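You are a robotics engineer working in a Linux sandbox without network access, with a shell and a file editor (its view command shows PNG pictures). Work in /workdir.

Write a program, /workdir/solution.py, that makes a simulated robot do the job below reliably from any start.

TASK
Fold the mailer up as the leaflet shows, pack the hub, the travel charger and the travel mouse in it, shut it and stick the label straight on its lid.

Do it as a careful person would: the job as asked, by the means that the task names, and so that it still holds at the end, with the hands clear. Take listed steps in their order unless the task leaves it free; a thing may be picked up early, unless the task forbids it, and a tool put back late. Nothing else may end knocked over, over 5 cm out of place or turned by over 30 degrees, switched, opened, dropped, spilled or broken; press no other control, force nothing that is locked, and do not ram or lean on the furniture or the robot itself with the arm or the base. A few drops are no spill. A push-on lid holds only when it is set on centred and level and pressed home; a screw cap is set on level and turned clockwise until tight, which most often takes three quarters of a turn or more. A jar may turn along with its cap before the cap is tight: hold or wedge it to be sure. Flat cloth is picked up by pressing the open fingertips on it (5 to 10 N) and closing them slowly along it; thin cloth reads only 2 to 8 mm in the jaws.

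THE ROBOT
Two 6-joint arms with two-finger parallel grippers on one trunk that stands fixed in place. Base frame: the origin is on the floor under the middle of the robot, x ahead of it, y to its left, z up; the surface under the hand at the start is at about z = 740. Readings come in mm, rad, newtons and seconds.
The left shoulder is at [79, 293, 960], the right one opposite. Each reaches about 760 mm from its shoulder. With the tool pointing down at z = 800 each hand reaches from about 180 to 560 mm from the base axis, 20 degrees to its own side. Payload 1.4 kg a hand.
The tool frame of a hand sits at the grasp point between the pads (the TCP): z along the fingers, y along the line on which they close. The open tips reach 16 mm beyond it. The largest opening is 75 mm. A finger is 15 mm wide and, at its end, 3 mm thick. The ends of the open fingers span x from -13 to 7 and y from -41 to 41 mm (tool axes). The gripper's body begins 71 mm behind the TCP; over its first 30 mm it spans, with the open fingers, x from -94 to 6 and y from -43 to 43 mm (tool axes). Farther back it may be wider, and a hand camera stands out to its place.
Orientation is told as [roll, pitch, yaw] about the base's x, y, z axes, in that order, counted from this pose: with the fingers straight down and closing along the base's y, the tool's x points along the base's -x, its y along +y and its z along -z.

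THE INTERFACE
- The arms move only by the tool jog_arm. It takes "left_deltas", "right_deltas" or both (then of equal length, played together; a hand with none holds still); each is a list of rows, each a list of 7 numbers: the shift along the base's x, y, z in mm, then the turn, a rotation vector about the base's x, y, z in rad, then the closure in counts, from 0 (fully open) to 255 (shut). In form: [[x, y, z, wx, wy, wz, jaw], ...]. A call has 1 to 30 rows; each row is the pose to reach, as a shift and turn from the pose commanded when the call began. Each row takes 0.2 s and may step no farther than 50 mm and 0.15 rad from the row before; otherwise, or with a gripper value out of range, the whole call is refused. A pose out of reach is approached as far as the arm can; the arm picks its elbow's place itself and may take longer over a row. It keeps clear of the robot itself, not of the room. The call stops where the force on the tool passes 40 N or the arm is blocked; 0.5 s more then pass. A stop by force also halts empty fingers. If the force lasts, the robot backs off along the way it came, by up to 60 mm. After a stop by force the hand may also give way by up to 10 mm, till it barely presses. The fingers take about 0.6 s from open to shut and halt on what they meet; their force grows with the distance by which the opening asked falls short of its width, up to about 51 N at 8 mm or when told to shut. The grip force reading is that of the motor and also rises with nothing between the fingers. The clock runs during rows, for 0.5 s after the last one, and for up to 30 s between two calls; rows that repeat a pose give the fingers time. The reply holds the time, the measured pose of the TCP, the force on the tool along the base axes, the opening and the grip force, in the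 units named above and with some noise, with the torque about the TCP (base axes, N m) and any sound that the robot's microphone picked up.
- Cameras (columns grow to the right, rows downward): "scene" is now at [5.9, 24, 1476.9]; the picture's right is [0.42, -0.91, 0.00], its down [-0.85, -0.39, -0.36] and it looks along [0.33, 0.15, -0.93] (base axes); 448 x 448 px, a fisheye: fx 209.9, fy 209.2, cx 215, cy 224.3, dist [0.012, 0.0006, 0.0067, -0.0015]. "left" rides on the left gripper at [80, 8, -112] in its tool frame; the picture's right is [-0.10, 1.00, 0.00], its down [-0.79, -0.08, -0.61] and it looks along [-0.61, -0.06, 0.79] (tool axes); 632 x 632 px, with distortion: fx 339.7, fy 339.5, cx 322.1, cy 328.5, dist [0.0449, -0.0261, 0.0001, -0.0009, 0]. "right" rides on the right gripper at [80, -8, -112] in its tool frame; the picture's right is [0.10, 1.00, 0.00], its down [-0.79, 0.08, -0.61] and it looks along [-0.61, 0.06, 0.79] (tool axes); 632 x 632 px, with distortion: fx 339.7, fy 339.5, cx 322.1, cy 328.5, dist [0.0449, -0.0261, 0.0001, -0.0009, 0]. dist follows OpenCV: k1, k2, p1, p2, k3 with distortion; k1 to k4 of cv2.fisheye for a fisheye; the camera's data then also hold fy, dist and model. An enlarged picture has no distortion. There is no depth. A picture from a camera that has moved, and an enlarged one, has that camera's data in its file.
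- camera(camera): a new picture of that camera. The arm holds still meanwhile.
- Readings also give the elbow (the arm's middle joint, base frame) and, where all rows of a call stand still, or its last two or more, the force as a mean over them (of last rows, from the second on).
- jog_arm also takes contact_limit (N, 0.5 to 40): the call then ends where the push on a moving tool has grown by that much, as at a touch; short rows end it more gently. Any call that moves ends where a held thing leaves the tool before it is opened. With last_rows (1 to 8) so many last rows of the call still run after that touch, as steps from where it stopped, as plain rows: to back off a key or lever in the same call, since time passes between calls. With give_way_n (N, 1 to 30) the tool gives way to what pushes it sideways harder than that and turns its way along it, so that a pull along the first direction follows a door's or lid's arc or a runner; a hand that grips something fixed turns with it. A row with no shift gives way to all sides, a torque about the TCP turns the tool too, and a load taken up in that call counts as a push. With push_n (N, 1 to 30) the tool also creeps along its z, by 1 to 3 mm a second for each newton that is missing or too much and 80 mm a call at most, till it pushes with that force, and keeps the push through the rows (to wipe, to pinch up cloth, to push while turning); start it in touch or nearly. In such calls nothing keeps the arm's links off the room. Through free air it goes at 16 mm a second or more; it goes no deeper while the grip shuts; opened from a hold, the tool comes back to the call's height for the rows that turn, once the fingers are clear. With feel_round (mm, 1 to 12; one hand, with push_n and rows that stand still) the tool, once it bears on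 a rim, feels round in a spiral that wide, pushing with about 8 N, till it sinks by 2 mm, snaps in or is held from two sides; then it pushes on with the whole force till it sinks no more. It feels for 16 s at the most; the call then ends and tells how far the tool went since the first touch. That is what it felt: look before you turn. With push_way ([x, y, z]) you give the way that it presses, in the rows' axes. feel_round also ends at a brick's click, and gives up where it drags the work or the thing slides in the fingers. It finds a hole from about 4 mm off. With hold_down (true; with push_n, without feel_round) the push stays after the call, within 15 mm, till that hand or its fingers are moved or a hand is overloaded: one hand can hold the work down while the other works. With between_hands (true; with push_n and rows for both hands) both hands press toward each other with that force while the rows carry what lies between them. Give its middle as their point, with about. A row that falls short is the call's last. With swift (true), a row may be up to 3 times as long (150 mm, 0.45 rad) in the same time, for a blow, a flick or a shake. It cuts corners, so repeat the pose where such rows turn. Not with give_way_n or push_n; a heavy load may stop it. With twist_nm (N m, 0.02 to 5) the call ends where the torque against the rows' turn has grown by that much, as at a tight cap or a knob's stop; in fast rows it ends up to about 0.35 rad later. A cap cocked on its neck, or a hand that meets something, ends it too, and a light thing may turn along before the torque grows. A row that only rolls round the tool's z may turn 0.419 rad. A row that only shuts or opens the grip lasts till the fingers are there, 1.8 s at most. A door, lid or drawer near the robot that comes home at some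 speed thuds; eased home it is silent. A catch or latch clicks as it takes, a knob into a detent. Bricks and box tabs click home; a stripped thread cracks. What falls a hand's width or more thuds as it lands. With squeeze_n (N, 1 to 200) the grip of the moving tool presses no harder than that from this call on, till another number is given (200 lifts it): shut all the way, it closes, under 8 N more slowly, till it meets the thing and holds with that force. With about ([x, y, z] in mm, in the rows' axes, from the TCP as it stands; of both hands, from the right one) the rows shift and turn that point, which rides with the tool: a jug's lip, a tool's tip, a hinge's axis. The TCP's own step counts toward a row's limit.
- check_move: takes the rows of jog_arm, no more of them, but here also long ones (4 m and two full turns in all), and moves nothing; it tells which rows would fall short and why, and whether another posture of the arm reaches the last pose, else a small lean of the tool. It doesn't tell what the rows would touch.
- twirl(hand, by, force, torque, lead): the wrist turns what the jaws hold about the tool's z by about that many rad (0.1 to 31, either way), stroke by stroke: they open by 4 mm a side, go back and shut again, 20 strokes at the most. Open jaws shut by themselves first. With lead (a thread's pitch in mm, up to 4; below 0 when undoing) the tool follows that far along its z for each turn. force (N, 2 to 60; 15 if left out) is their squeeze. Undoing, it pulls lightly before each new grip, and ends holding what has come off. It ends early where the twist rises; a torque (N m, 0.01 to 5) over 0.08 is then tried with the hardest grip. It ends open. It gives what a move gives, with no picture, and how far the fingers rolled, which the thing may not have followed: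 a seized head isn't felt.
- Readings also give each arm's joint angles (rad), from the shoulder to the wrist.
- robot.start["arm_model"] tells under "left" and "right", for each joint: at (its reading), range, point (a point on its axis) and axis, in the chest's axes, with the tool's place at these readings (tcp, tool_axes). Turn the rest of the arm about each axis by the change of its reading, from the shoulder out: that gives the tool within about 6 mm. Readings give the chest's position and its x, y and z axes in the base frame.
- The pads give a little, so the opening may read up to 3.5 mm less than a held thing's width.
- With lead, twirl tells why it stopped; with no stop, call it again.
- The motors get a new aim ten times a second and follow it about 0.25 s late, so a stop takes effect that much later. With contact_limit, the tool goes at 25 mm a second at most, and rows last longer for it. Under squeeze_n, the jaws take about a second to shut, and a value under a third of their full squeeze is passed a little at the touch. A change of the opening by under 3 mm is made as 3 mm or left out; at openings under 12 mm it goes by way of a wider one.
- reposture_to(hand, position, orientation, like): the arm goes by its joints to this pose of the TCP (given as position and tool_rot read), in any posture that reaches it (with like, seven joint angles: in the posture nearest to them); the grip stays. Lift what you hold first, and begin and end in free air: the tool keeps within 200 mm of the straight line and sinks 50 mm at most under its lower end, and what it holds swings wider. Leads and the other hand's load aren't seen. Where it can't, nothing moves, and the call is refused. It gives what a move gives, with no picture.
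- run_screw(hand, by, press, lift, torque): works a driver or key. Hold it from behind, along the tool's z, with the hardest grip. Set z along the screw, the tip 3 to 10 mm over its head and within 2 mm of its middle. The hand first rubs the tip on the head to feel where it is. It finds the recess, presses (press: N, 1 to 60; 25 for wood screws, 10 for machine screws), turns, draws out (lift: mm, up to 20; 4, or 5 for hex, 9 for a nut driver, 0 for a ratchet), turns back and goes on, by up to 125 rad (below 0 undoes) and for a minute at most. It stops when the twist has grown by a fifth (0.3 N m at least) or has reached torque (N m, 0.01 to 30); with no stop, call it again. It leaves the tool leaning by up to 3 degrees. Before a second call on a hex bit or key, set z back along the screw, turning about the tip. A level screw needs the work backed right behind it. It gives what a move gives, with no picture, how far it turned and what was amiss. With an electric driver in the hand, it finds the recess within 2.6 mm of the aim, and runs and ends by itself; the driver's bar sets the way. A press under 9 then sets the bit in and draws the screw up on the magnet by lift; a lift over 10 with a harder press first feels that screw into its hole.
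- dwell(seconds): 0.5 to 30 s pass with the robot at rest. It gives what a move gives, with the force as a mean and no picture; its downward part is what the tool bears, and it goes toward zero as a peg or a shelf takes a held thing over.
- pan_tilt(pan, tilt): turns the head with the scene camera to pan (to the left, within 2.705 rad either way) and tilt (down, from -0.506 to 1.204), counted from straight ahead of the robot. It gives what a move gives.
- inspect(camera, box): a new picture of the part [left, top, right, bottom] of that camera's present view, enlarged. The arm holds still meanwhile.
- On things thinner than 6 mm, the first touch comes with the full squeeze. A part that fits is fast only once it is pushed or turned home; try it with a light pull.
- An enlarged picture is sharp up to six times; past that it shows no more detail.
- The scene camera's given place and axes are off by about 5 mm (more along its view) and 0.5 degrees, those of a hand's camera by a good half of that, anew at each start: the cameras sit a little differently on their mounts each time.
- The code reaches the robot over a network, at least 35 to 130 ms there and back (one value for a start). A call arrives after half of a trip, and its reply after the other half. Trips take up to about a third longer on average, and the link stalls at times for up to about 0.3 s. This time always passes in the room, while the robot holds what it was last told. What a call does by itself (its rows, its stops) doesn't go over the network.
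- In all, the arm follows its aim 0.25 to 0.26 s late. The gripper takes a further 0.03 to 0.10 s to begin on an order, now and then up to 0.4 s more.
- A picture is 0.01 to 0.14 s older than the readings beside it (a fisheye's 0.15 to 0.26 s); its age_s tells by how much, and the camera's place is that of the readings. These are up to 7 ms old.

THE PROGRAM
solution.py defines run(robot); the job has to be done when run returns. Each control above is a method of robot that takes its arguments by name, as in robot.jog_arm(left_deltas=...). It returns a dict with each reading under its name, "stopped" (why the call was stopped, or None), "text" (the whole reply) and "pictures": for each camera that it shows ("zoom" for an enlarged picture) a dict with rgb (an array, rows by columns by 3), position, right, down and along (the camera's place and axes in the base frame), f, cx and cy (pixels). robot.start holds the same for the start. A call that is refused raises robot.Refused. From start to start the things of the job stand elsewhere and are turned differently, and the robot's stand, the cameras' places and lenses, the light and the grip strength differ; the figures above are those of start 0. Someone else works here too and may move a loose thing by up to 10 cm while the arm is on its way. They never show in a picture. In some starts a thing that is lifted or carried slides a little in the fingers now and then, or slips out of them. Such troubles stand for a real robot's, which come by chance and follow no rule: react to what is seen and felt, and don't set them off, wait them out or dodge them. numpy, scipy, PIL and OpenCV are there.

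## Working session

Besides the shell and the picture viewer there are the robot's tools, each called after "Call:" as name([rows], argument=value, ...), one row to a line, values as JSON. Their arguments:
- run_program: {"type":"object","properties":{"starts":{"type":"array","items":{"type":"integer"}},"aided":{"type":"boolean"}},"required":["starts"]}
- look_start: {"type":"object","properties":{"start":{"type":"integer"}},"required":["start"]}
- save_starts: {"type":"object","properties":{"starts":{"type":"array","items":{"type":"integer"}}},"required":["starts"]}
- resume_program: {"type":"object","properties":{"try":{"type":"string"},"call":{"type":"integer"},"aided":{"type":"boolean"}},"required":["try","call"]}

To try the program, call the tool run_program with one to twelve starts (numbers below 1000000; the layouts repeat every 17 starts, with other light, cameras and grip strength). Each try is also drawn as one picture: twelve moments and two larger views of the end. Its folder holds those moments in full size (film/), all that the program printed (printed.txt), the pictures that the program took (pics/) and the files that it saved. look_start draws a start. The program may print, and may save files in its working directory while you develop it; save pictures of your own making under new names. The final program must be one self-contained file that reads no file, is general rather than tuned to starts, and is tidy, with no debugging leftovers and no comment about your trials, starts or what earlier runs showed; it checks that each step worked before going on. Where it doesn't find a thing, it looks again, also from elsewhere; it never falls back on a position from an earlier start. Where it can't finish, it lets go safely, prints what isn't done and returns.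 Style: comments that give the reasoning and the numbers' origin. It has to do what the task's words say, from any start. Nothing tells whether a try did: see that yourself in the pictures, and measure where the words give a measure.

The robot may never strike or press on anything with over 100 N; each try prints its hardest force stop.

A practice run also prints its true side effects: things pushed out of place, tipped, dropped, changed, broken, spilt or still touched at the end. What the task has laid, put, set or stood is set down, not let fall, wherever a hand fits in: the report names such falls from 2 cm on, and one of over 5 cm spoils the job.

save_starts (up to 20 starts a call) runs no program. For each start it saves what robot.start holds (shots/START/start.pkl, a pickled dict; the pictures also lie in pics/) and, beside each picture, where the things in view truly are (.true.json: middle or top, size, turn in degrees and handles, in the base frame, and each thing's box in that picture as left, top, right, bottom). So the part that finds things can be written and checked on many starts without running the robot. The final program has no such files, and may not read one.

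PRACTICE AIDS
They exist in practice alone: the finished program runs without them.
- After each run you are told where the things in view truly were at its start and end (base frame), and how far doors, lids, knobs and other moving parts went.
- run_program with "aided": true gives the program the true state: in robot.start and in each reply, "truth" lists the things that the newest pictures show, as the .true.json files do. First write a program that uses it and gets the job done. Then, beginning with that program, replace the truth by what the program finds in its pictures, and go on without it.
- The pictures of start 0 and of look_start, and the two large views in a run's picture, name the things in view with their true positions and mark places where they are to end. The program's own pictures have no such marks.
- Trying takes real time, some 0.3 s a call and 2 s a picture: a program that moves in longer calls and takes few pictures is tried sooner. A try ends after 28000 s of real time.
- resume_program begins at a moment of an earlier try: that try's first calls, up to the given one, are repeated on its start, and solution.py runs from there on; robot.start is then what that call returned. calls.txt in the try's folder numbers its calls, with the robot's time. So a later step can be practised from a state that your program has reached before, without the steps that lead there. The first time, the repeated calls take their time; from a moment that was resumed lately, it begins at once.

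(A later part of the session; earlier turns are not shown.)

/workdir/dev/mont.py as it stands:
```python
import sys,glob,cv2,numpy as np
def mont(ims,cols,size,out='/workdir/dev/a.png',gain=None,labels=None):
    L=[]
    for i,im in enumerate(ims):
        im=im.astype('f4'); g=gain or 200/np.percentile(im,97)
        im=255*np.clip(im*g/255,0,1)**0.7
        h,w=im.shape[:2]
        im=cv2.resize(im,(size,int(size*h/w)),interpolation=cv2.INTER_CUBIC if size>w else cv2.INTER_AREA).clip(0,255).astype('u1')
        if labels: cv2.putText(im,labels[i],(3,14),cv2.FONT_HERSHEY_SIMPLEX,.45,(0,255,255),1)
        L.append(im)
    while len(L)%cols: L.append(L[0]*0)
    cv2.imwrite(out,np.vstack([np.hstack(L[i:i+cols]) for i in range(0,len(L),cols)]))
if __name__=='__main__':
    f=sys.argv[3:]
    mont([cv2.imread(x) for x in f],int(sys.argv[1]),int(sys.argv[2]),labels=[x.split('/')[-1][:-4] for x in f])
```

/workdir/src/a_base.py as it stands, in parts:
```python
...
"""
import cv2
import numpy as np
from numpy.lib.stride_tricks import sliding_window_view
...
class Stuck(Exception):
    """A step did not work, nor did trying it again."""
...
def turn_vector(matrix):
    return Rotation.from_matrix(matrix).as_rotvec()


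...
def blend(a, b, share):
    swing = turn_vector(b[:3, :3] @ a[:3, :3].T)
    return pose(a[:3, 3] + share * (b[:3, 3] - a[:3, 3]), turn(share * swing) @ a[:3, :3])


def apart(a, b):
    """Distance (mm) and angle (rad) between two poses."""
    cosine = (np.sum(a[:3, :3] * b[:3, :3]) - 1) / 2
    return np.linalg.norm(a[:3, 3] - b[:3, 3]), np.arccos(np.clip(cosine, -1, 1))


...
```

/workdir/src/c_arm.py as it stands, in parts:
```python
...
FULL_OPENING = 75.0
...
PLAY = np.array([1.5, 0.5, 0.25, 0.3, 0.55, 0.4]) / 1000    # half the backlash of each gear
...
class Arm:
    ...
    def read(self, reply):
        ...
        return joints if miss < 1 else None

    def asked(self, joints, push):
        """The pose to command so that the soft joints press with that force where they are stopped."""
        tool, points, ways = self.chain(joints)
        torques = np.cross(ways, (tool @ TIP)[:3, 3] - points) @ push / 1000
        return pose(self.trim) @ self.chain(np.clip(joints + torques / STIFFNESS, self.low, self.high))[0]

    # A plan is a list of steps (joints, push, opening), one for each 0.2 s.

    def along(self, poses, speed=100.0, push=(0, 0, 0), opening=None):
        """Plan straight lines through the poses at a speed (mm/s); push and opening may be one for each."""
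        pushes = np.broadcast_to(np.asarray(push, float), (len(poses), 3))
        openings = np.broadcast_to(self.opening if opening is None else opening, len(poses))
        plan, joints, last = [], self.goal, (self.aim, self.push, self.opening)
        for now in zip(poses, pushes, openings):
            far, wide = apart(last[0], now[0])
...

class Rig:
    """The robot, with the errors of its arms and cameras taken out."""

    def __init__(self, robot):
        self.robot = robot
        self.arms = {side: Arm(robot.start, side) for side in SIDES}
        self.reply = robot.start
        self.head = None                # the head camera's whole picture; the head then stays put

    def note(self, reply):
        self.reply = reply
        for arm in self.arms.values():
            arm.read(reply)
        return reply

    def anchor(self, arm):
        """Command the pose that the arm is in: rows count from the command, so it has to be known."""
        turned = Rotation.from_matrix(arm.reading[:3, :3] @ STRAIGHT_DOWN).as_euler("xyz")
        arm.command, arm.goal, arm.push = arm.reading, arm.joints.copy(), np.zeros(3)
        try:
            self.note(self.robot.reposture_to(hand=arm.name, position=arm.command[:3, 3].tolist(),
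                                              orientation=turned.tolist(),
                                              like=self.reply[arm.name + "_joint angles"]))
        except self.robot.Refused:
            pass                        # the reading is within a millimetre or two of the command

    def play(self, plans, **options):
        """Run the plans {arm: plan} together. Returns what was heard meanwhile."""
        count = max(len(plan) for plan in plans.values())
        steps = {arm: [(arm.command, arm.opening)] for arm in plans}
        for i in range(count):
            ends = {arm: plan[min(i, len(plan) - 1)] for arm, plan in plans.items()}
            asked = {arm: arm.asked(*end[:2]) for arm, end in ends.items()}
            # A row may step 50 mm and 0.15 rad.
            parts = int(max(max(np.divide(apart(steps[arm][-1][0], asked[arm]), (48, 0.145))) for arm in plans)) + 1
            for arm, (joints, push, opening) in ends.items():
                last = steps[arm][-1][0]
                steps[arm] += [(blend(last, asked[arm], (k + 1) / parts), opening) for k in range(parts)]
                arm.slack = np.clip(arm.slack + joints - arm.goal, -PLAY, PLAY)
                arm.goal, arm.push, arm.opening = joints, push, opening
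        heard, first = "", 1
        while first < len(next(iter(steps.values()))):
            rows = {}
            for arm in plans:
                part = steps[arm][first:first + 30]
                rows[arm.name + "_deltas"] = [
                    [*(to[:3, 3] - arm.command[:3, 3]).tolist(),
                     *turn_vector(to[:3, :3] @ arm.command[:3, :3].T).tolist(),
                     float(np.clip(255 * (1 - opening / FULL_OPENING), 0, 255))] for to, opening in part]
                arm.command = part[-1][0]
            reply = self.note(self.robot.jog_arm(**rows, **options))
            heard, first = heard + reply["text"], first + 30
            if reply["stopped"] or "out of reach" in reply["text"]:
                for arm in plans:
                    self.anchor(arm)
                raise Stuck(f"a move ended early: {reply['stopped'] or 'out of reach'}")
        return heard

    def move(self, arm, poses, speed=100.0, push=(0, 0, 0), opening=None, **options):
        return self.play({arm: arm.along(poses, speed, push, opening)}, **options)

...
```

```bash
cd /workdir && cat src/d_blank.py src/e_job.py
```

```text
# ---------------------------------------------------------------- the flat blank as a gauge
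# The blank's outline is large, flat and known, so a picture of it tells where the camera was.

CELL = 4.0                          # the table is mapped in cells of this size, over the arms' reach
MAP_X, MAP_Y = np.arange(120, 800, CELL), np.arange(-680, 600, CELL)
# Logarithms of red/blue and red/green of the brown card, over those of the grey table.
CARD_TINT = np.array([0.52, 0.20])
# The corner of each open fingertip that is topmost in the hand camera's picture.
FINGER_ENDS = np.array([[5.5, -39.7, -0.3], [5.5, 39.7, -0.3]])


def grid(xs, ys, z):
    x, y = np.meshgrid(xs, ys, indexing="ij")
    return np.stack([x, y, np.full(x.shape, z)], -1)


def tints(logs):
    return np.stack([logs[..., 0] - logs[..., 2], logs[..., 0] - logs[..., 1]], -1)


def spot_blank(picture):
    """(x, y, heading) of the blank to a cell and a few degrees, and how much of it was seen."""
    tint = tints(picture.sample(picture.logs(), grid(MAP_X, MAP_Y, TABLE_Z)))
    middle = tint[(MAP_X > 320) & (MAP_X < 680)][:, abs(MAP_Y + 50) < 450].reshape(-1, 2)
    tint -= np.nanpercentile(middle, 35, axis=0)
    card = (np.linalg.norm((tint - CARD_TINT) / [0.28, 0.10], axis=-1) < 1).astype(np.float32)
    reach = int(310 / CELL)
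    card = cv2.copyMakeBorder(card, reach, reach, reach, reach, cv2.BORDER_CONSTANT)
    best = (0.0, None)
    for heading in range(-180, 180, 3):
        corners = OUTLINE @ about(UP, heading)[:2, :2].T / CELL + reach
        shape = cv2.fillPoly(np.zeros((2 * reach + 1,) * 2, np.float32), [corners[:, ::-1].round().astype(np.int32)], 1)
        # Card just outside the outline counts against a place.
        score = cv2.matchTemplate(card, (2 * shape - cv2.dilate(shape, np.ones((9, 9)))) / shape.sum(), cv2.TM_CCORR)
        i, j = np.unravel_index(score.argmax(), score.shape)
        if score[i, j] > best[0]:
            best = (score[i, j], np.array([MAP_X[i], MAP_Y[j], heading]))
    return best[1], best[0]


def find_outline(picture, logs, camera, reach):
    """Outline points of the blank, the pixels within reach where brown turns to grey, and the normals."""
    points, normals = edge_points(OUTLINE, 6.0)
    # Of a cut edge that faces the camera it is the lower rim that borders on the table.
    points[:, 2] = np.where(np.sum((camera[:3, 3] - points) * normals, 1) > 0, 0, CARD)
    at = picture.pixels(points, camera)
    along = picture.pixels(points + np.cross(UP, normals), camera) - at
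    across = unit(np.c_[-along[:, 1], along[:, 0]])
    steps = np.arange(-reach - 4, reach + 4.1, 0.5)
    lines = np.moveaxis(at[:, None] + across[:, None] * steps[:, None], -1, 0)[::-1]
    brown = map_coordinates(logs[..., 0] - logs[..., 2], lines, order=1, cval=np.nan)
    light = map_coordinates(logs[..., 1], lines, order=1)
    kernel = -np.arange(-8, 9) * np.exp(-np.arange(-8, 9) ** 2 / 12.5)
    drop = np.nan_to_num(sliding_window_view(brown, 17, 1) @ (kernel / kernel[:8].sum()))
    drop[light[:, 16:] < light[:, :-16] - 0.35] = 0         # that is the edge of a dark finger
    rows, top = np.arange(len(at)), drop.argmax(1).clip(1, drop.shape[1] - 2)
    before, peak, after = (drop[rows, top + k] for k in (-1, 0, 1))
    fine = 0.5 * (before - after) / (before - 2 * peak + after - 1e-9)
    good = (peak > 0.15) & (abs(fine) <= 0.6) & (before > 0) & (after > 0)
    # In the logarithms a blurred edge lies 0.3 pixels inside the card.
    found = at + across * (steps[top + 8] + fine / 2 + 0.3)[:, None]
    return points[good], found[good], across[good]


def fit_outline(picture, camera_for, spread, reaches):
    """Fit the numbers that camera_for turns into the camera's pose in the blank's frame.

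    Returns them with the covariance of that pose, or None if the outline wasn't found."""
    logs, spread = picture.logs(), np.asarray(spread, float)
    numbers = np.zeros(len(spread))
    for reach in reaches:
        points, found, across = find_outline(picture, logs, camera_for(numbers), reach)
        if len(points) < 70:                                # of some 250
            return None

        def misses(camera):
            return np.sum((picture.pixels(points, camera) - found) * across, 1)
        numbers = least_squares(lambda x: np.r_[misses(camera_for(x)), x / spread * reach ** 2 / 200], numbers,
                                loss="cauchy", f_scale=reach / 5, x_scale=spread, ftol=1e-4).x
    camera = camera_for(numbers)
    if np.median(abs(misses(camera))) > 0.6:
        return None
    slopes = np.array([(misses(camera @ nudge(step)) - misses(camera)) / 1e-4 for step in 1e-4 * np.eye(6)])
    return numbers, np.linalg.inv(slopes @ slopes.T) * 0.5 ** 2


def finger_end(picture, near):
    """The pixel at the top of the dark fingertip near the given one; None against a dark ground."""
    zoom, half = 4, 16
    left, top = int(near[0]) - half, int(near[1]) - half
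    patch = picture.rgb[top:top + 2 * half + 8, left:left + 2 * half].mean(-1)
    patch = cv2.resize(patch, None, fx=zoom, fy=zoom, interpolation=cv2.INTER_CUBIC)
    dark, light = np.percentile(patch[-8 * zoom:], 10), np.percentile(patch, 60)
    if light < 1.6 * dark:
        return None
    _, blobs, stats, _ = cv2.connectedComponentsWithStats((patch < (dark + light) / 2).astype(np.uint8))
    finger = 1 + stats[1:, cv2.CC_STAT_AREA].argmax()
    row = stats[finger, cv2.CC_STAT_TOP]
    columns = np.nonzero(blobs[row:row + 3 * zoom] == finger)[1]
    return np.array([left + (columns.mean() + 0.5) / zoom, top + row / zoom]) - 0.5 if row else None


def sight_blank(arm, picture, blank):
    """Learn about an arm's errors from its camera's picture of the blank, which lies at a known pose."""
    ends = [finger_end(picture, near) for near in picture.pixels(FINGER_ENDS, arm.camera_seat())]
    if all(end is not None for end in ends):
        arm.finger_ends.append(ends)
    guess = invert(blank) @ picture.frame
    # At first the camera may be off by 8 degrees, which is 48 pixels.
    reaches = (50, 40, 30, 20, 10, 5, 3, 3) if len(arm.sightings) < 3 else (20, 10, 5, 3, 3)
    fit = fit_outline(picture, lambda x: guess @ nudge(x), [10, 10, 10, 0.08, 0.08, 0.08], reaches)
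    if fit is None:
        return False
    # The model of the arm is itself good to 0.3 mm and a thousandth of a rad.
    weights = np.linalg.cholesky(np.linalg.inv(fit[1] + np.diag([0.3] * 3 + [0.001] * 3) ** 2)).T
    arm.sightings.append((arm.joints - arm.slack, invert(blank @ guess @ nudge(fit[0])), weights))

    def misses(errors):
        seat, out = arm.camera_seat(errors), [(errors - USUAL) / SPREAD]
        for joints, into_camera, weight in arm.sightings:
            off = into_camera @ arm.tip_at(joints, errors) @ seat
            out.append(weight @ np.r_[off[:3, 3], off[2, 1], off[0, 2], off[1, 0]])
        if arm.finger_ends:
            out.append((picture.pixels(FINGER_ENDS, seat) - np.median(arm.finger_ends, 0)).ravel() / 0.3)
        return np.concatenate(out)
    arm.errors = least_squares(misses, arm.errors, loss="soft_l1", f_scale=2, x_scale=SPREAD, ftol=1e-3).x
    return True


# ---------------------------------------------------------------- the job

# (yaw, lean, toward) of the right hand for its pictures of the blank; the left one mirrors them.
# They span the postures in which the hands then work.
GAUGE_VIEWS = [(20, 10, 40), (-45, 20, 40), (-20, 35, 90), (45, 40, 80), (95, 30, 100), (135, 15, 60),
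               (80, 30, 10), (10, 35, 0)]


def mirrored(side, yaw, lean=0.0, toward=0.0):
    """Axes given for the right hand, for the hand of either side."""
    return hand(-side * yaw, lean, -side * toward)


class Bench(Rig):
    """Finding the blank and gauging the arms by it."""

    def __init__(self, robot):
        super().__init__(robot)
        self.place = None               # x, y and heading of the mailer

    @property
    def box(self):
        return on_table(*self.place)

    def park(self, *arms):
        self.play({arm: arm.swing(PARKED, FULL_OPENING) for arm in arms})

    def overview(self):
        return self.look(grid(MAP_X[[15, -1]], MAP_Y[[15, -5]], TABLE_Z).reshape(-1, 3))

    def look_at_blank(self):
        return self.look(carry(self.box, np.c_[OUTLINE * 1.1, np.zeros(len(OUTLINE))]))

    def gauge_head(self):
        """Find the blank, and correct the head camera's height and tilt so that it lies flat on the table."""
        self.place, seen = spot_blank(self.overview())
        if seen < 0.6:
            return False
        picture = self.look_at_blank()

        def head(x):
            return pose(picture.told[:3, 3] + x[3] * UP, turn([x[4], x[5], 0]) @ picture.told[:3, :3])
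        fit = fit_outline(picture, lambda x: invert(on_table(*(self.place + x[:3]))) @ head(x),
                          [20, 20, 5, 8, 0.01, 0.01], (14, 8, 4, 3, 3))
        if fit is not None:
            self.place, self.head.frame = self.place + fit[0][:3], head(fit[0])
        return fit is not None

    def find_blank(self):
        """Measure where the flat blank lies now, and return how far that is from where it was."""
        before = self.place
        for anew in (False, True, True):
            if anew:
                place, seen = spot_blank(self.overview())
                self.place = place if seen > 0.4 else before
            picture = self.look_at_blank()
            fit = fit_outline(picture, lambda x: invert(on_table(*(self.place + x))) @ picture.frame,
                              [30, 30, 10], (20, 12, 6, 3, 3))
            if fit is not None:
                self.place = self.place + fit[0]
                return np.hypot(np.linalg.norm(self.place[:2] - before[:2]), 3 * wrap(self.place[2] - before[2]))
        raise Stuck("the blank can't be found")

    def gauge_arm(self, arm, views):
        """Show the blank to a hand's camera from several sides."""
        middle = carry(self.box, [50, 0, 0])
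        for view in views:
            axes = mirrored(arm.side, *view)
            # The fingers leave the picture free around 20 degrees off the tool's axis.
            sight = axes @ [-sin(20), 0, cos(20)]
            place = middle - 320 * sight - axes @ arm.camera_seat()[:3, 3]
            place = np.clip(place, [230, -300, TABLE_Z + 130], [520, 300, TABLE_Z + 220])
            home = np.r_[arm.points[0, :2] + [250, -arm.side * 150], place[2]]
            for share in (0, 0.25, 0.5, 0.75):
                joints = arm.posture(pose(place + share * (home - place), axes))
                if joints is not None:
                    plan = arm.swing(joints, FULL_OPENING)
                    self.play({arm: plan + plan[-1:] * 3})
                    sight_blank(arm, self.look_from(arm), self.box)
                    break
```

```bash
cd /workdir && cat dev/harness.py dev/aid.py dev/dry.py dev/opt.py dev/show.sh dev/model.py; ls; ls runs 2>/dev/null | tail -5
```

```text
"""dev only: loads src/*.py, adds checkpoints + logging"""
import glob,os,pickle,time,sys
for f in sorted(glob.glob('/workdir/src/*.py')): exec(compile(open(f).read(),f,'exec'))
np.set_printoptions(precision=1,suppress=True,linewidth=200)
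SH={'front wall':'F','back wall':'B','lid':'lid','tuck flap':'tuck','left front ear':'LFe','right front ear':'RFe','left back ear':'LBe','right back ear':'RBe','left outer wall':'Lo','left wall top':'Lt','left inner wall':'Li','right outer wall':'Ro','right wall top':'Rt','right inner wall':'Ri','left lid wing':'Lw','right lid wing':'Rw'}
def log(*a):
    with open('log.txt','a') as f: print(*a,file=f)
class Counted:
    def __init__(s,r,n): s._r=r;s.n=n;s.Refused=r.Refused;s.start=r.start;s.truth=r.start.get('truth');s.t=r.start.get('t');s.calls=[]
    def __getattr__(s,k):
        def f(**kw):
            r=getattr(s._r,k)(**kw);s.n+=1;s.truth=r.get('truth',s.truth);s.t=r.get('t',s.t)
            for l in r['text'].split('\n'):
                if 'so far' not in l and ('sound' in l or 'heard' in l or 'stop' in l or 'short' in l): log('   #',s.n,l)
            return r
        return f
def truth(job):
    o=[]
    for t in job.robot.truth or []:
        n=t['name']
        if n=='mailer': o.insert(0,'box %d,%d,%d'%tuple(t['centre'])+f" h{wrap(t['yaw']+90):.0f}"+(f" TILT {t['tilt']}" if t['tilt'] else ''))
        elif 'now' in t and n[7:] in SH and abs(t['now'])>.9: o.append(f"{SH[n[7:]]}={t['now']:.0f}")
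    return ' '.join(o[:1]+sorted(o[1:]))
def state(job,tag,*arms):
    o=f'[{job.robot.n}] {tag}: '+truth(job)
    for a in arms:
        B=invert(job.box)
        o+=f' | {a.name[0]} off {(B@a.tip)[:3,3]-(B@a.aim)[:3,3]} F {a.force.round().astype(int)} g{a.gap}'
    log(o)
def snap(job,tag,w=230,c=(20,0,20),hands=()):
    p=job.look(carry(job.box,np.array(c)+[[0,w,0],[0,-w,0]]));keep(job,p,tag);tr=list(job.robot.truth or [])
    for s in hands:
        keep(job,job.look_from(job.arms[s]),tag+'_'+job.arms[s].name[0]);tr+=[t for t in job.robot.truth or [] if t['name'] not in [x['name'] for x in tr]]
    job.robot.truth=tr
    state(job,tag);return p
def keep(job,p,tag):
    os.makedirs('snaps',exist_ok=True);n=f'snaps/{job.robot.n:04d}_{tag}'
    cv2.imwrite(n+'.png',p.rgb[...,::-1])
    pickle.dump(dict(data={k:v for k,v in p.data.items() if k!='rgb'},frame=p.frame,truth=job.robot.truth,place=job.place,folds=dict(getattr(job,'folds',{})),arms={s:dict(joints=a.joints,slack=a.slack,errors=a.errors,gap=a.gap,goal=a.goal) for s,a in job.arms.items()}),open(n+'.pkl','wb'))
def ck(job,tag):
    job.rest();r=job.robot;job.robot=None
    os.makedirs('/workdir/ck',exist_ok=True)
    key='%s_%s_%s'%(job.reply['t'],job.reply['left_position'],job.reply['right_position'])
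    pickle.dump((job,r.n),open(f'/workdir/ck/{os.path.basename(os.getcwd())}_{r.n}_t{job.reply["t"]}.pkl','wb'));job.robot=r
    log('CHECKPOINT',tag,os.path.basename(os.getcwd()),r.n)
JOB=[]
def begin(robot,cls):
    r=begin_(robot,cls);JOB[:]=[r[0]];return r
def begin_(robot,cls):
    if robot.start.get('t',1)==0: return cls(Counted(robot,0)),True
    st=os.path.basename(os.getcwd()).split('_')[1]
    c=sorted(glob.glob(f'/workdir/ck/*_{st}_*.pkl'),key=lambda f:(abs(float(f.split('_t')[-1][:-4])-robot.start['t']),-os.path.getmtime(f)))
    job,n=pickle.load(open(c[0],'rb'));job.__class__=cls;job.robot=Counted(robot,n);log('RESUMED',c[0],robot.start['t']);job.note(robot.start)
    return job,False

def tipzoom(job,a,tag,pt=(0,0,0),w=50):
    p=Picture(job.robot.start['pictures'][a.name]) if a.name in job.robot.start.get('pictures',{}) else Picture(pickle.load(open('/workdir/shots/0/start.pkl','rb'))['pictures'][a.name])
    u,v=p.pixels(pt,a.camera_seat())
    keep(job,Picture(job.robot.inspect(camera=a.name,box=[int(u-w),int(v-w),int(u+w),int(v+w)])['pictures']['zoom'],a.tip@a.camera_seat()),tag)

def ang(job,name):
    for t in job.robot.truth or []:
        if t['name']=='mailer '+name: return t['now']
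    return float('nan')
def tplace(job):
    for t in job.robot.truth or []:
        if t['name']=='mailer': return np.array([*t['centre'][:2],wrap(t['yaw']+90)])+getattr(job,'off',np.array([4,-5.4,-.4]))

def safe(f):
    def run(robot):
        try: f(robot)
        except Exception as e:
            import traceback
            log('EXC',repr(e),[(os.path.basename(x.filename)[:3],x.lineno) for x in traceback.extract_tb(e.__traceback__)][1:])
            if JOB: snap(JOB[0],'exc',hands=SIDES);state(JOB[0],'exc',*JOB[0].arms.values());log([(invert(JOB[0].box)@a.tip)[:3,3] for a in JOB[0].arms.values()])
    return run
from harness import *
class Aided(Folder):
    edge=250.
    def survey(s):
        snap(s,'sv',300,(50,0,20));s.place=tplace(s)
"""kinematic dry run of the job code with clearance checks"""
import harness
from model import *
def links(side,q):
    p=ARMS[side].chain(q)[1]
    return np.array([*np.linspace(p[2],p[3],7),(p[3]+p[4])/2,p[4]]),np.array([36]*6+[42,40,42.])
def arm_gap(qs,gaps):
    C={s:np.vstack([v[::3] for v in clouds(s,ARMS[s].tip_at(qs[s]),gaps[s]).values()]) for s in SIDES};S={s:links(s,qs[s]) for s in SIDES}
    T={s:cKDTree(C[s]) for s in SIDES}
    d=[T[1].query(C[-1])[0].min()]+[(T[-s].query(S[s][0])[0]-S[s][1]).min() for s in SIDES]
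    d.append((np.linalg.norm(S[1][0][:,None]-S[-1][0],axis=-1)-S[1][1][:,None]-S[-1][1]).min())
    return min(d)
def make(cls):
    class Dry(cls):
        edge=250.
        def __init__(s,place,folds={}):
            class R: start=START;n=0;truth=[]
            cls.__init__(s,R());s.place=np.array(place,float);s.folds=dict(folds);s.steps=[]
            for a in s.arms.values(): a.joints=a.goal=a.posture(pose([330,a.side*200,900],hand()))
        def play(s,plans,**o):
            for i in range(max(map(len,plans.values()))):
                for a,p in plans.items(): a.goal,a.push,a.opening=p[min(i,len(p)-1)];a.joints=a.goal;a.gap=a.opening
                s.steps.append(({k:a.goal for k,a in s.arms.items()},{k:a.opening for k,a in s.arms.items()},s.box,dict(s.folds)))
            return 'click'
        def settle(s,*a):pass
        def rest(s,*a):pass
        def survey(s,*a,**k):pass
        def deflection(s,*a): return 10.
        def report(s,tag,skip=(),lim=3):
            m={}
            def put(k,v,i):
                if v<m.get(k,(1e9,))[0]: m[k]=(v,i)
            last={}
            for i,(qs,gaps,box,folds) in enumerate(s.steps):
                put('ARMS',arm_gap(qs,gaps)-40,i);fr=panel_frames(box,folds)
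                for k in SIDES:
                    if last.get(k) is qs[k]: continue
                    last[k]=qs[k];t='L' if k>0 else 'R'
                    mm=np.minimum(qs[k]-ARMS[k].low,ARMS[k].high-qs[k]);put(f'{t}j{mm.argmin()+1}',np.degrees(mm.min())-8,i)
                    w=ARMS[k].chain(qs[k])[1];put(t+'reach',515-np.linalg.norm(w[3]-w[1])-20,i)
                    p=np.vstack(list(clouds(k,ARMS[k].tip_at(qs[k]),gaps[k]).values()))
                    put(t+'PLATE',np.maximum(p[:,0]-158,np.maximum(p[:,2]-855,790-p[:,2])).min()-25,i)
                    put(t+'/table',p[:,2].min()-TABLE_Z,i)
                    for n,F in fr.items():
                        if n not in skip and carry(F,np.r_[PANELS[n][3].mean(0),0])[2]>TABLE_Z+3:
                            d,_,d2,_=pdist(F,n,p);put(f'{t}/{pname(n)}',d.min() if d.min()>-1.2 else d2[d<0].min(),i)
            add={'ARMS':40,'PLATE':25,'reach':20}
            print(tag,f'({len(s.steps)} steps):',' '.join(f"{k}={v+add.get(k.lstrip('LR'),8 if k[1]=='j' else 0):.0f}@{i}" for k,(v,i) in m.items() if v<lim));s.old=s.steps;s.steps=[]
        def pic(s,i,folds=None,**kw):
            qs,gaps,box,f=s.old[i];return draw(box,{**f,**(folds or {})},{k:(ARMS[k].tip_at(qs[k]),gaps[k]) for k in SIDES},text=str(i),**kw)
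    return Dry
harness.state=lambda *a:None
harness.snap=lambda *a,**k:None
"""search a hand pose with most clearance from a list of states"""
from dry import *
CL={s:{g:np.vstack([v[::4] for v in clouds(s,np.eye(4),g).values()]) for g in (0,30,75)} for s in SIDES}
def card_gap(side,P,g,frs,skip=(),zmin=12):
    p=carry(P,CL[side][g]);far=np.linalg.norm(p-P[:3,3],axis=1)>25+g/2;p=p[far];d=p[:,2].min()-TABLE_Z+10
    for fr in frs:
        for n,F in fr.items():
            if n not in skip and carry(F,np.r_[PANELS[n][3].mean(0),0])[2]>TABLE_Z+3: d=min(d,pdist(F,n,p)[0].min())
    return d
def arm_ok(side,P,g=0):
    q=ARMS[side].posture(P)
    if q is None: return None,-99
    w=ARMS[side].chain(q)[1];p=carry(P,CL[side][g])
    return q,min(np.degrees(np.minimum(q-ARMS[side].low,ARMS[side].high-q).min())*2,527-np.linalg.norm(w[3]-w[1]),np.maximum(p[:,0]-158,np.maximum(p[:,2]-855,790-p[:,2])).min())
#!/bin/bash
# show.sh [cols size [glob [run]]]: log + montage of snaps of the newest run
cd /workdir; r=${4:-$(ls -d runs/* | tail -1)}; echo $r; cat $r/log.txt | tr -s ' '; python3 dev/mont.py ${1:-4} ${2:-380} $r/snaps/${3:-*}.png; date
"""design-time geometry: hand shape, clearances, drawings"""
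import sys;sys.path.insert(0,'/workdir/dev')
from harness import *
from scipy.spatial import ConvexHull,cKDTree
import functools
def boxv(x0,x1,y0,y1,z0,z1): return np.array([[x,y,z] for x in(x0,x1) for y in(y0,y1) for z in(z0,z1)],float)
def cyl(c,r,z0,z1): return np.array([[c[0]+r*cos(a),c[1]+r*sin(a),z] for a in range(0,360,30) for z in(z0,z1)])
SECT=[(0,-5,3),(-26,-30,9.5),(-47,-52,19),(-66,-93,24),(-82,-93,24)]
def finger(s):
    return [np.array([[x,s*y,z] for z,x0,t in (a,b) for x in(x0,6) for y in(0,t)],float) for a,b in zip(SECT,SECT[1:])]
def body(side):
    return {'rail':boxv(-82,-3,-43,43,-102,-82),'motor':cyl((-44,0),30,-165,-100),'plug':boxv(-92,-70,-12,12,-135,-108),'cam':boxv(72,102,8*side-12,8*side+12,-154,-124),
            'stalk':np.r_[boxv(-20,-19,-4,4,-135,-125),boxv(75,76,8*side-4,8*side+4,-144,-134)],'j6':cyl((-44,0),34,-235,-165)}
def surf(v,d):
    h=ConvexHull(v);o=[v]
    for t in h.simplices:
        a,b,c=v[t];n=int(max(np.linalg.norm(b-a),np.linalg.norm(c-a),np.linalg.norm(c-b))/d)+1
        i,k=np.mgrid[:n+1,:n+1];m=i+k<=n;o.append(a+np.outer(i[m],b-a)/n+np.outer(k[m],c-a)/n)
    p=np.vstack(o);return p[np.unique((p/(d*.7)).round(),axis=0,return_index=True)[1]]
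FP={s:np.vstack([surf(v,d) for v,d in zip(finger(s),(1.5,2.5,3,4))]) for s in(1,-1)}
BP={s:{k:surf(v,5) for k,v in body(s).items()} for s in(1,-1)}
def pieces(side,P,gap):
    return [carry(P,v+[0,s*gap/2,0]) for s in(1,-1) for v in finger(s)]+[carry(P,v) for v in body(side).values()]
def clouds(side,P,gap):
    return {**{'f+' if s>0 else 'f-':carry(P,FP[s]+[0,s*gap/2,0]) for s in(1,-1)},**{k:carry(P,v) for k,v in BP[side].items()}}
def pname(n): return n if isinstance(n,str) else ('L' if n[1]>0 else 'R')+n[0].replace('front ','F').replace('back ','B')
def pdist(F,name,pts):
    c=PANELS[name][3];q=carry(invert(F),pts);e=unit(np.roll(c,-1,0)-c);n=np.c_[e[:,1],-e[:,0]]
    d2=(q[:,:2]@n.T-(c*n).sum(1)).max(1);dz=abs(q[:,2]-CARD/2)-CARD/2
    return np.where((d2>0)&(dz>0),np.hypot(d2,dz),np.maximum(d2,dz)),q,d2,dz
START=pickle.load(open('/workdir/shots/1/start.pkl','rb'));ARMS={s:Arm(START,s) for s in SIDES}
def clear(box,folds,hands,edge=None,lim=6):
    """hands {side:(P,gap)} -> text of near things"""
    fr=panel_frames(box,folds);o=[];C={s:clouds(s,*h) for s,h in hands.items()}
    for s,cl in C.items():
        t='L' if s>0 else 'R';q=ARMS[s].posture(hands[s][0])
        if q is None:o.append(t+':NOREACH')
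        else:
            m=np.minimum(q-ARMS[s].low,ARMS[s].high-q)
            if m.min()<.15:o.append(f'{t}:j{m.argmin()+1} {m.min():.2f}')
        for k,p in cl.items():
            for n,F in fr.items():
                d,qq,d2,dz=pdist(F,n,p)
                if d.min()<lim:
                    i=d.argmin()
                    if d[i]<-1.2: o.append(f'{t}{k}/{pname(n)} CUT{-d2[d<0].min():.0f}')
                    else:o.append(f'{t}{k}/{pname(n)} {d[i]:.0f}')
            d=p[:,2]-TABLE_Z if edge is None else np.maximum(p[:,2]-TABLE_Z,edge-p[:,0])
            if d.min()<lim:o.append(f'{t}{k}/table {d.min():.0f}')
            d=np.maximum(p[:,0]-158,np.maximum(p[:,2]-855,790-p[:,2]))
            if d.min()<20:o.append(f'{t}{k}/PLATE {d.min():.0f}')
    if len(C)==2:
        best=min((cKDTree(a).query(b)[0].min(),k,m) for k,a in C[1].items() for m,b in C[-1].items())
        if best[0]<25:o.append(f'HANDS {best[1]}/{best[2]} {best[0]:.0f}')
    return '; '.join(o)
def prism(F,n):
    c=PANELS[n][3];return carry(F,np.r_[np.c_[c,0*c[:,0]],np.c_[c,0*c[:,0]+CARD]])
def draw(box,folds,hands,az=0,el=30,size=380,span=420,c=(0,0,50),edge=None,text=''):
    """z-buffered orthographic view looking along bearing az, down by el"""
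    al=np.array([cos(az)*cos(el),sin(az)*cos(el),-sin(el)]);r=np.array([sin(az),-cos(az),0]);dn=np.cross(al,r)
    M=np.array([r,dn,al]);c=carry(box,c);k=size/span
    im=np.full((size,size,3),235,np.uint8);zb=np.full((size,size),1e9);ids=np.zeros((size,size),int)
    objs=[(prism(F,n),(90,150,200)) for n,F in panel_frames(box,folds).items()]+[(v,(170,110,90) if s>0 else (100,100,190)) for s,h in hands.items() for v in pieces(s,*h)]
    objs+=[(boxv(edge or 195,900,-600,600,735,740),(200,200,200))]+([(boxv(100,155,-450,450,795,850),(90,90,90))] if edge else [])
    Y,X=np.mgrid[:size,:size];li=unit(-al+.5*r-.7*dn)
    for oi,(v,col) in enumerate(objs):
        h=ConvexHull(v);q=(v-c)@M.T*k+[size/2,size/2,0]
        for t,eq in zip(h.simplices,h.equations):
            n=M@eq[:3]
            if n[2]>-1e-3:continue
            m=np.zeros((size,size),np.uint8);cv2.fillConvexPoly(m,(q[t,:2]*16).round().astype(np.int32),1,shift=4);m=m>0
            z=np.clip(q[t[0],2]-(n[0]*(X[m]-q[t[0],0])+n[1]*(Y[m]-q[t[0],1]))/n[2],q[t,2].min(),q[t,2].max());w=z<zb[m];yy,xx=Y[m][w],X[m][w]
            zb[yy,xx]=z[w];im[yy,xx]=np.array(col)*(.75+.3*max(-.5,eq[:3]@li));ids[yy,xx]=oi+1
    e=(ids!=np.roll(ids,1,0))|(ids!=np.roll(ids,1,1));im[e]=im[e]*.5
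    cv2.putText(im,text,(3,13),0,.45,(0,0,0));return im
def sheet(ims,cols,f='/workdir/dev/a.png'):
    ims=list(ims)+[ims[0]*0]*(-len(ims)%cols);cv2.imwrite(f,np.vstack([np.hstack(ims[i:i+cols]) for i in range(0,len(ims),cols)]))
def loadsnap(f):
    d=pickle.load(open(f[:-4]+'.pkl','rb'));d['data']['rgb']=cv2.imread(f[:-4]+'.png')[...,::-1].copy();d['pic']=Picture(d['data'],d['frame'])
    d['hands']={s:(ARMS[s].tip_at(a['joints']-a['slack'],a['errors']),a['gap']) for s,a in d['arms'].items()};return d
def overlay(d,folds={},box=None):
    p=d['pic'];im=p.rgb[...,::-1].astype('f4');im=(im*200/np.percentile(im,97)).clip(0,255).astype('u1').copy()
    for s,h in d['hands'].items():
        for v in pieces(s,*h): cv2.polylines(im,[cv2.convexHull((p.pixels(v)*16).astype(np.int32))],True,(0,255,255),1,cv2.LINE_AA,4)
    for n,F in panel_frames(on_table(*d['place']) if box is None else box,folds).items():
        c=PANELS[n][3];cv2.polylines(im,[(p.pixels(carry(F,np.c_[c,0*c[:,0]+CARD]))*16).astype(np.int32)],True,(255,0,0),1,cv2.LINE_AA,4)
    return im
ck
dev
pics
runs
shots
solution.py
src
start0
039_start1
040_start1
041_start1
042_start1
043_start1
```

```bash
cd /workdir && dev/show.sh 4 380; tail -5 runs/043_start1/calls.txt | cut -c1-300
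```

```text
runs/043_start1
RESUMED /workdir/ck/039_start1_135_t251.5.pkl 251.5
[138] roll: box 355,-25,741 h1 F=86 RBe=105 RFe=91 Ri=72 Ro=88 Rt=38 | r off [-0.5 9.9 2.4] F [-4 1 7] g74.9
[140] roll: box 355,-25,741 h1 F=86 RBe=106 RFe=91 Ri=72 Ro=89 Rt=38
 # 141 stopped in row 5 (right hand): the held thing left the tool; the commanded pose is now the measured one
EXC Stuck('a move ended early: stopped in row 5 (right hand): the held thing left the tool; the commanded pose is now the measured one') [('sol', 6), ('f_f', 208), ('f_f', 81), ('c_a', 209), ('c_a', 205)]
[145] exc: box 355,-25,741 h1 F=86 RBe=92 RFe=91 Ri=103 Ro=90 Rt=43
[145] exc: box 355,-25,741 h1 F=86 RBe=92 RFe=91 Ri=103 Ro=90 Rt=43 | l off [-0.6 1.8 -0.6] F [0 1 6] g2.3 | r off [-0. 0.5 0.6] F [-2 -2 4] g28.9
[array([-58.7, 79.8, 30.7]), array([ -9.8, -89.5, 32.7])]
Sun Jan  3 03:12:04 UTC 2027
141 261.0 s jog_arm
142 261.8 s reposture_to
143 261.9 s inspect
144 261.9 s camera
145 262.0 s camera
```

View /workdir/dev/a.png

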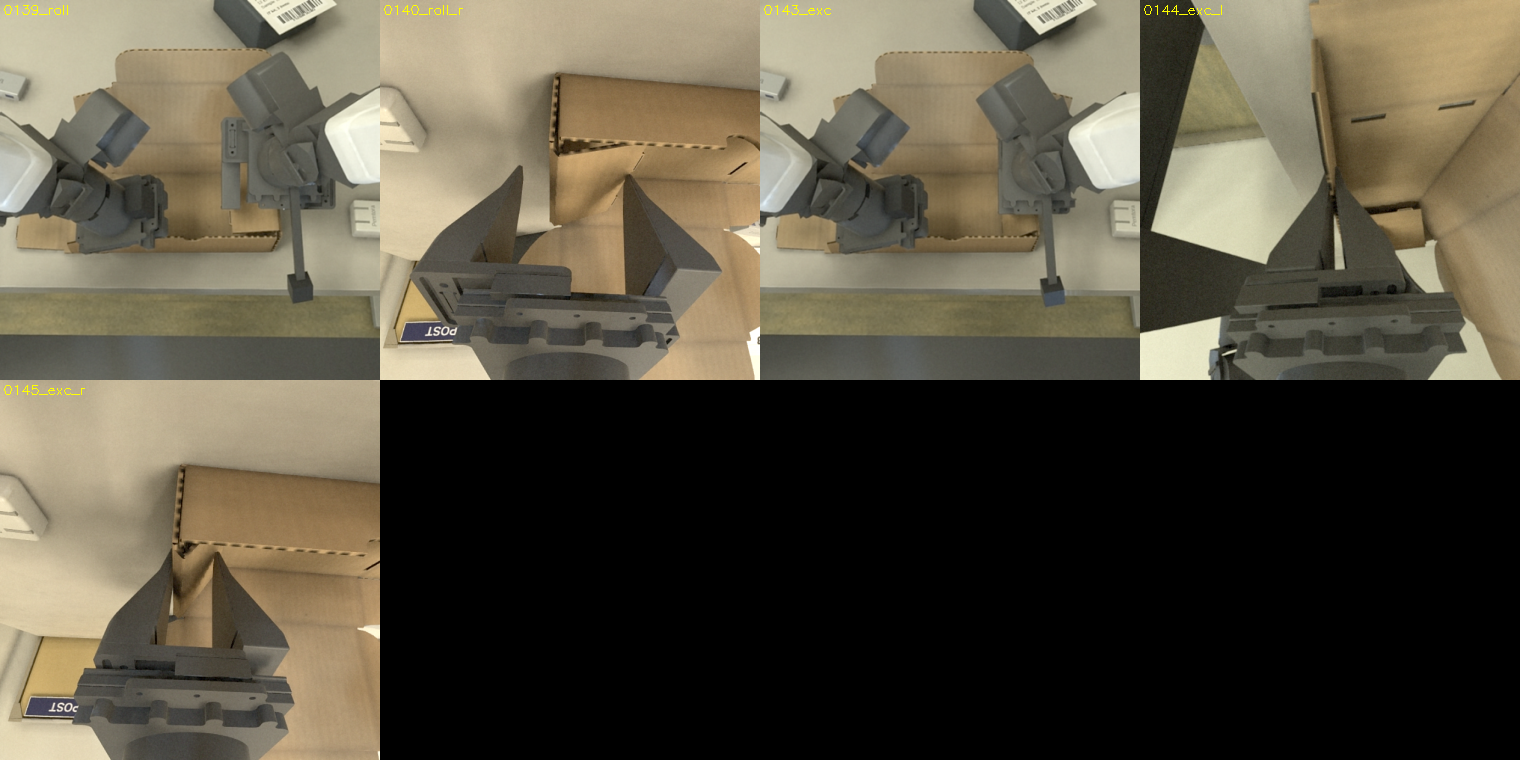

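```bash
cd /workdir && python3 - <<'E'
import re
s=open('src/c_arm.py').read()
a=s.index('    def play(self');b=s.index('    def move(self')
s=s[:a]+'''    def play(self, plans, **options):
        """Run the plans {arm: plan} together. Returns what was heard meanwhile."""
        steps = [{} for _ in range(max(len(plan) for plan in plans.values()))]
        for arm, plan in plans.items():
            for i, step in enumerate(steps):
                joints, arm.push, arm.opening = plan[min(i, len(plan) - 1)]
                arm.slack, arm.goal = np.clip(arm.slack + joints - arm.goal, -PLAY, PLAY), joints
                step[arm] = arm.asked(joints, arm.push), arm.opening
        heard, hitches = "", 0
        while steps:
            steps = shorten(steps)
            reply = self.note(self.robot.jog_arm(
                **{arm.name + "_deltas": [arm.row(*step[arm]) for step in steps[:30]] for arm in plans}, **options))
            heard, stopped = heard + reply["text"], reply["stopped"] or ""
            if not stopped and "out of reach" not in reply["text"]:
                for arm in plans:
                    arm.command = steps[:30][-1][arm][0]
                steps = steps[30:]
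                continue
            for arm in plans:
                self.anchor(arm)
            # Card that gives way between the jaws is taken for a dropped thing; the move then goes on.
            hitches += 1
            if "left the tool" not in stopped or hitches > 8:
                for arm in plans:
                    arm.goal, arm.push = arm.joints.copy(), np.zeros(3)
                raise Stuck(f"a move ended early: {stopped or 'out of reach'}")
            row = re.search(r"row (\\d+)", stopped)
            steps = steps[int(row[1]) - 1 if row else len(steps[:30]) - 1:]
        return heard

'''+s[b:]
s=s.replace('''        arm.command, arm.goal, arm.push = arm.reading, arm.joints.copy(), np.zeros(3)
''','''        arm.command = arm.reading
''')
s=s.replace('''    # A plan is a list of steps''','''    def row(self, to, opening):
        """The row of jog_arm for a pose of the TCP and an opening."""
        swing = turn_vector(to[:3, :3] @ self.command[:3, :3].T)
        return np.r_[(to - self.command)[:3, 3], swing, np.clip(255 * (1 - opening / FULL_OPENING), 0, 255)].tolist()

    # A plan is a list of steps''')
s=s.replace('''class Rig:''','''def shorten(steps):
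    """Divide steps {arm: (pose, opening)} so that none is longer than a row may be: 50 mm and 0.15 rad."""
    out, last = [], {arm: arm.command for arm in steps[0]}
    for step in steps:
        parts = int(max(max(np.divide(apart(last[arm], step[arm][0]), (48, 0.145))) for arm in step)) + 1
        out += [{arm: (blend(last[arm], to, (k + 1) / parts), opening) for arm, (to, opening) in step.items()}
                for k in range(parts)]
        last = {arm: step[arm][0] for arm in step}
    return out


class Rig:''')
open('src/c_arm.py','w').write(s)
s=open('src/a_base.py').read()
s=s.replace('import cv2\n','import re\n\nimport cv2\n',1)
open('src/a_base.py','w').write(s)
E
```

```text
(no output)
```

Call:
resume_program(try="039_start1", call=135, aided=true)

```text
start 1: the program ran to its end; ended at 265 s after 15 calls; force stops 0; side effects: kit box front is still touched; kit box right inner is still touched; picture: runs/044_start1/film.png
truly, at the start (base frame, mm): mailer middle [419.0, 37.0, 741.0], turned -91.0 degrees; hub middle [558.0, 265.0, 748.0], turned -106.0 degrees; mailer inside top [423.0, 37.0, 743.0], turned -91.0 degrees; travel charger middle [346.0, -248.0, 751.0], turned -26.0 degrees; travel mouse middle [473.0, 427.0, 752.0], turned -119.0 degrees; label middle [657.0, -173.0, 815.0], turned -52.0 degrees; mailer right front ear middle [333.0, -86.0, 741.0], turned to -0.0 degrees (shut 90.0, open 0.0); mailer right wall top middle [416.0, -127.0, 741.0], turned to 0.0 degrees (shut 90.0, open 0.0); mailer right outer wall middle [417.0, -95.0, 741.0], turned to -0.0 degrees (shut 90.0, open 0.0); mailer right inner wall middle [416.0, -158.0, 741.0], turned to 0.0 degrees (shut 90.0, open 0.0); mailer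 left front ear middle [337.0, 163.0, 741.0], turned to -0.0 degrees (shut 90.0, open 0.0); mailer front wall middle [334.0, 39.0, 741.0], turned to 0.0 degrees (shut 90.0, open 0.0); mailer left outer wall middle [421.0, 169.0, 741.0], turned to -0.0 degrees (shut 90.0, open 0.0); mailer left wall top middle [421.0, 201.0, 741.0], turned to 0.0 degrees (shut 90.0, open 0.0); mailer left inner wall middle [421.0, 232.0, 741.0], turned to 0.0 degrees (shut 90.0, open 0.0); mailer right back ear middle [500.0, -89.0, 741.0], turned to 0.0 degrees (shut 90.0, open 0.0)
truly, at the end (base frame, mm): mailer middle [355.0, -25.0, 742.0], turned -89.0 degrees; hub middle [558.0, 265.0, 748.0], turned -106.0 degrees; mailer inside top [359.0, -25.0, 743.0], turned -89.0 degrees; travel charger middle [342.0, -267.0, 751.0], turned -2.0 degrees; label middle [657.0, -165.0, 815.0], turned -57.0 degrees; mailer right inner wall middle [357.0, -132.0, 806.0], turned to 66.4 degrees (shut 90.0, open 0.0); mailer left front ear middle [295.0, 99.0, 769.0], turned to -0.9 degrees (shut 90.0, open 0.0); mailer right wall top middle [357.0, -159.0, 793.0], turned to 35.6 degrees (shut 90.0, open 0.0); mailer right front ear middle [323.0, -125.0, 770.0], turned to 90.2 degrees (shut 90.0, open 0.0); mailer right outer wall middle [357.0, -144.0, 766.0], turned to 57.8 degrees (shut 90.0, open 0.0); mailer right back ear middle [395.0, -129.0, 774.0], turned to 80.3 degrees (shut 90.0, open 0.0); mailer left outer wall middle [353.0, 107.0, 742.0], turned to 0.8 degrees (shut 90.0, open 0.0); mailer front wall middle [297.0, -26.0, 770.0], turned to 86.5 degrees (shut 90.0, open 0.0); mailer right lid wing middle [432.0, -137.0, 853.0], turned to 0.0 degrees (shut 90.0, open 0.0);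 mailer left wall top middle [353.0, 139.0, 742.0], turned to 0.0 degrees (shut 90.0, open 0.0); mailer left back ear middle [416.0, 100.0, 768.0], turned to -1.0 degrees (shut 90.0, open 0.0)
truly, parts that move: mailer right front ear turns from 90 (shut) to 0 (open) degrees: -0 at the start, -0 to 91.3 on the way, 90.2 at the end; mailer right wall top turns from 90 (shut) to 0 (open) degrees: 0 at the start, 0 to 64.2 on the way, 35.6 at the end; mailer right outer wall turns from 90 (shut) to 0 (open) degrees: -0 at the start, -0 to 90.5 on the way, 57.8 at the end; mailer right inner wall turns from 90 (shut) to 0 (open) degrees: 0 at the start, 0 to 119.3 on the way, 66.4 at the end; mailer left front ear turns from 90 (shut) to 0 (open) degrees: -0 at the start, -0.9 to -0 on the way, -0.9 at the end; mailer front wall turns from 90 (shut) to 0 (open) degrees: 0 at the start, 0 to 86.5 on the way, 86.5 at the end; mailer left outer wall turns from 90 (shut) to 0 (open) degrees: -0 at the start, -0 to 0.8 on the way, 0.8 at the end; mailer left wall top turns from 90 (shut) to 0 (open) degrees: 0 at the start, 0 to 0 on the way, 0 at the end
```

```bash
cd /workdir && dev/show.sh 4 380
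```

```text
runs/044_start1
RESUMED /workdir/ck/039_start1_135_t251.5.pkl 251.5
[138] roll: box 355,-25,741 h1 F=86 RBe=105 RFe=91 Ri=72 Ro=88 Rt=38 | r off [-0.5 9.9 2.4] F [-4 1 7] g74.9
[140] roll: box 355,-25,741 h1 F=86 RBe=106 RFe=91 Ri=72 Ro=89 Rt=38
[141] roll: box 355,-25,741 h1 F=86 RBe=93 RFe=91 Ri=99 Ro=90 Rt=44 | r off [2.1 1.1 4.2] F [-4 -1 16] g30.7
[143] roll: box 355,-25,741 h1 F=86 RBe=93 RFe=91 Ri=100 Ro=90 Rt=44
[144] squeezed: box 355,-25,741 h1 F=86 RBe=90 RFe=90 Ri=119 Ro=90 Rt=48 | r off [2.6 4.2 5.9] F [-8 -1 26] g14.8
[146] squeezed: box 355,-25,741 h1 F=86 RBe=90 RFe=90 Ri=119 Ro=90 Rt=48
[149] rolled: box 355,-25,742 h1 F=86 RBe=80 RFe=90 Ri=66 Ro=58 Rt=36
CHECKPOINT rolled 044_start1 150
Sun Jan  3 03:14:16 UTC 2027
```

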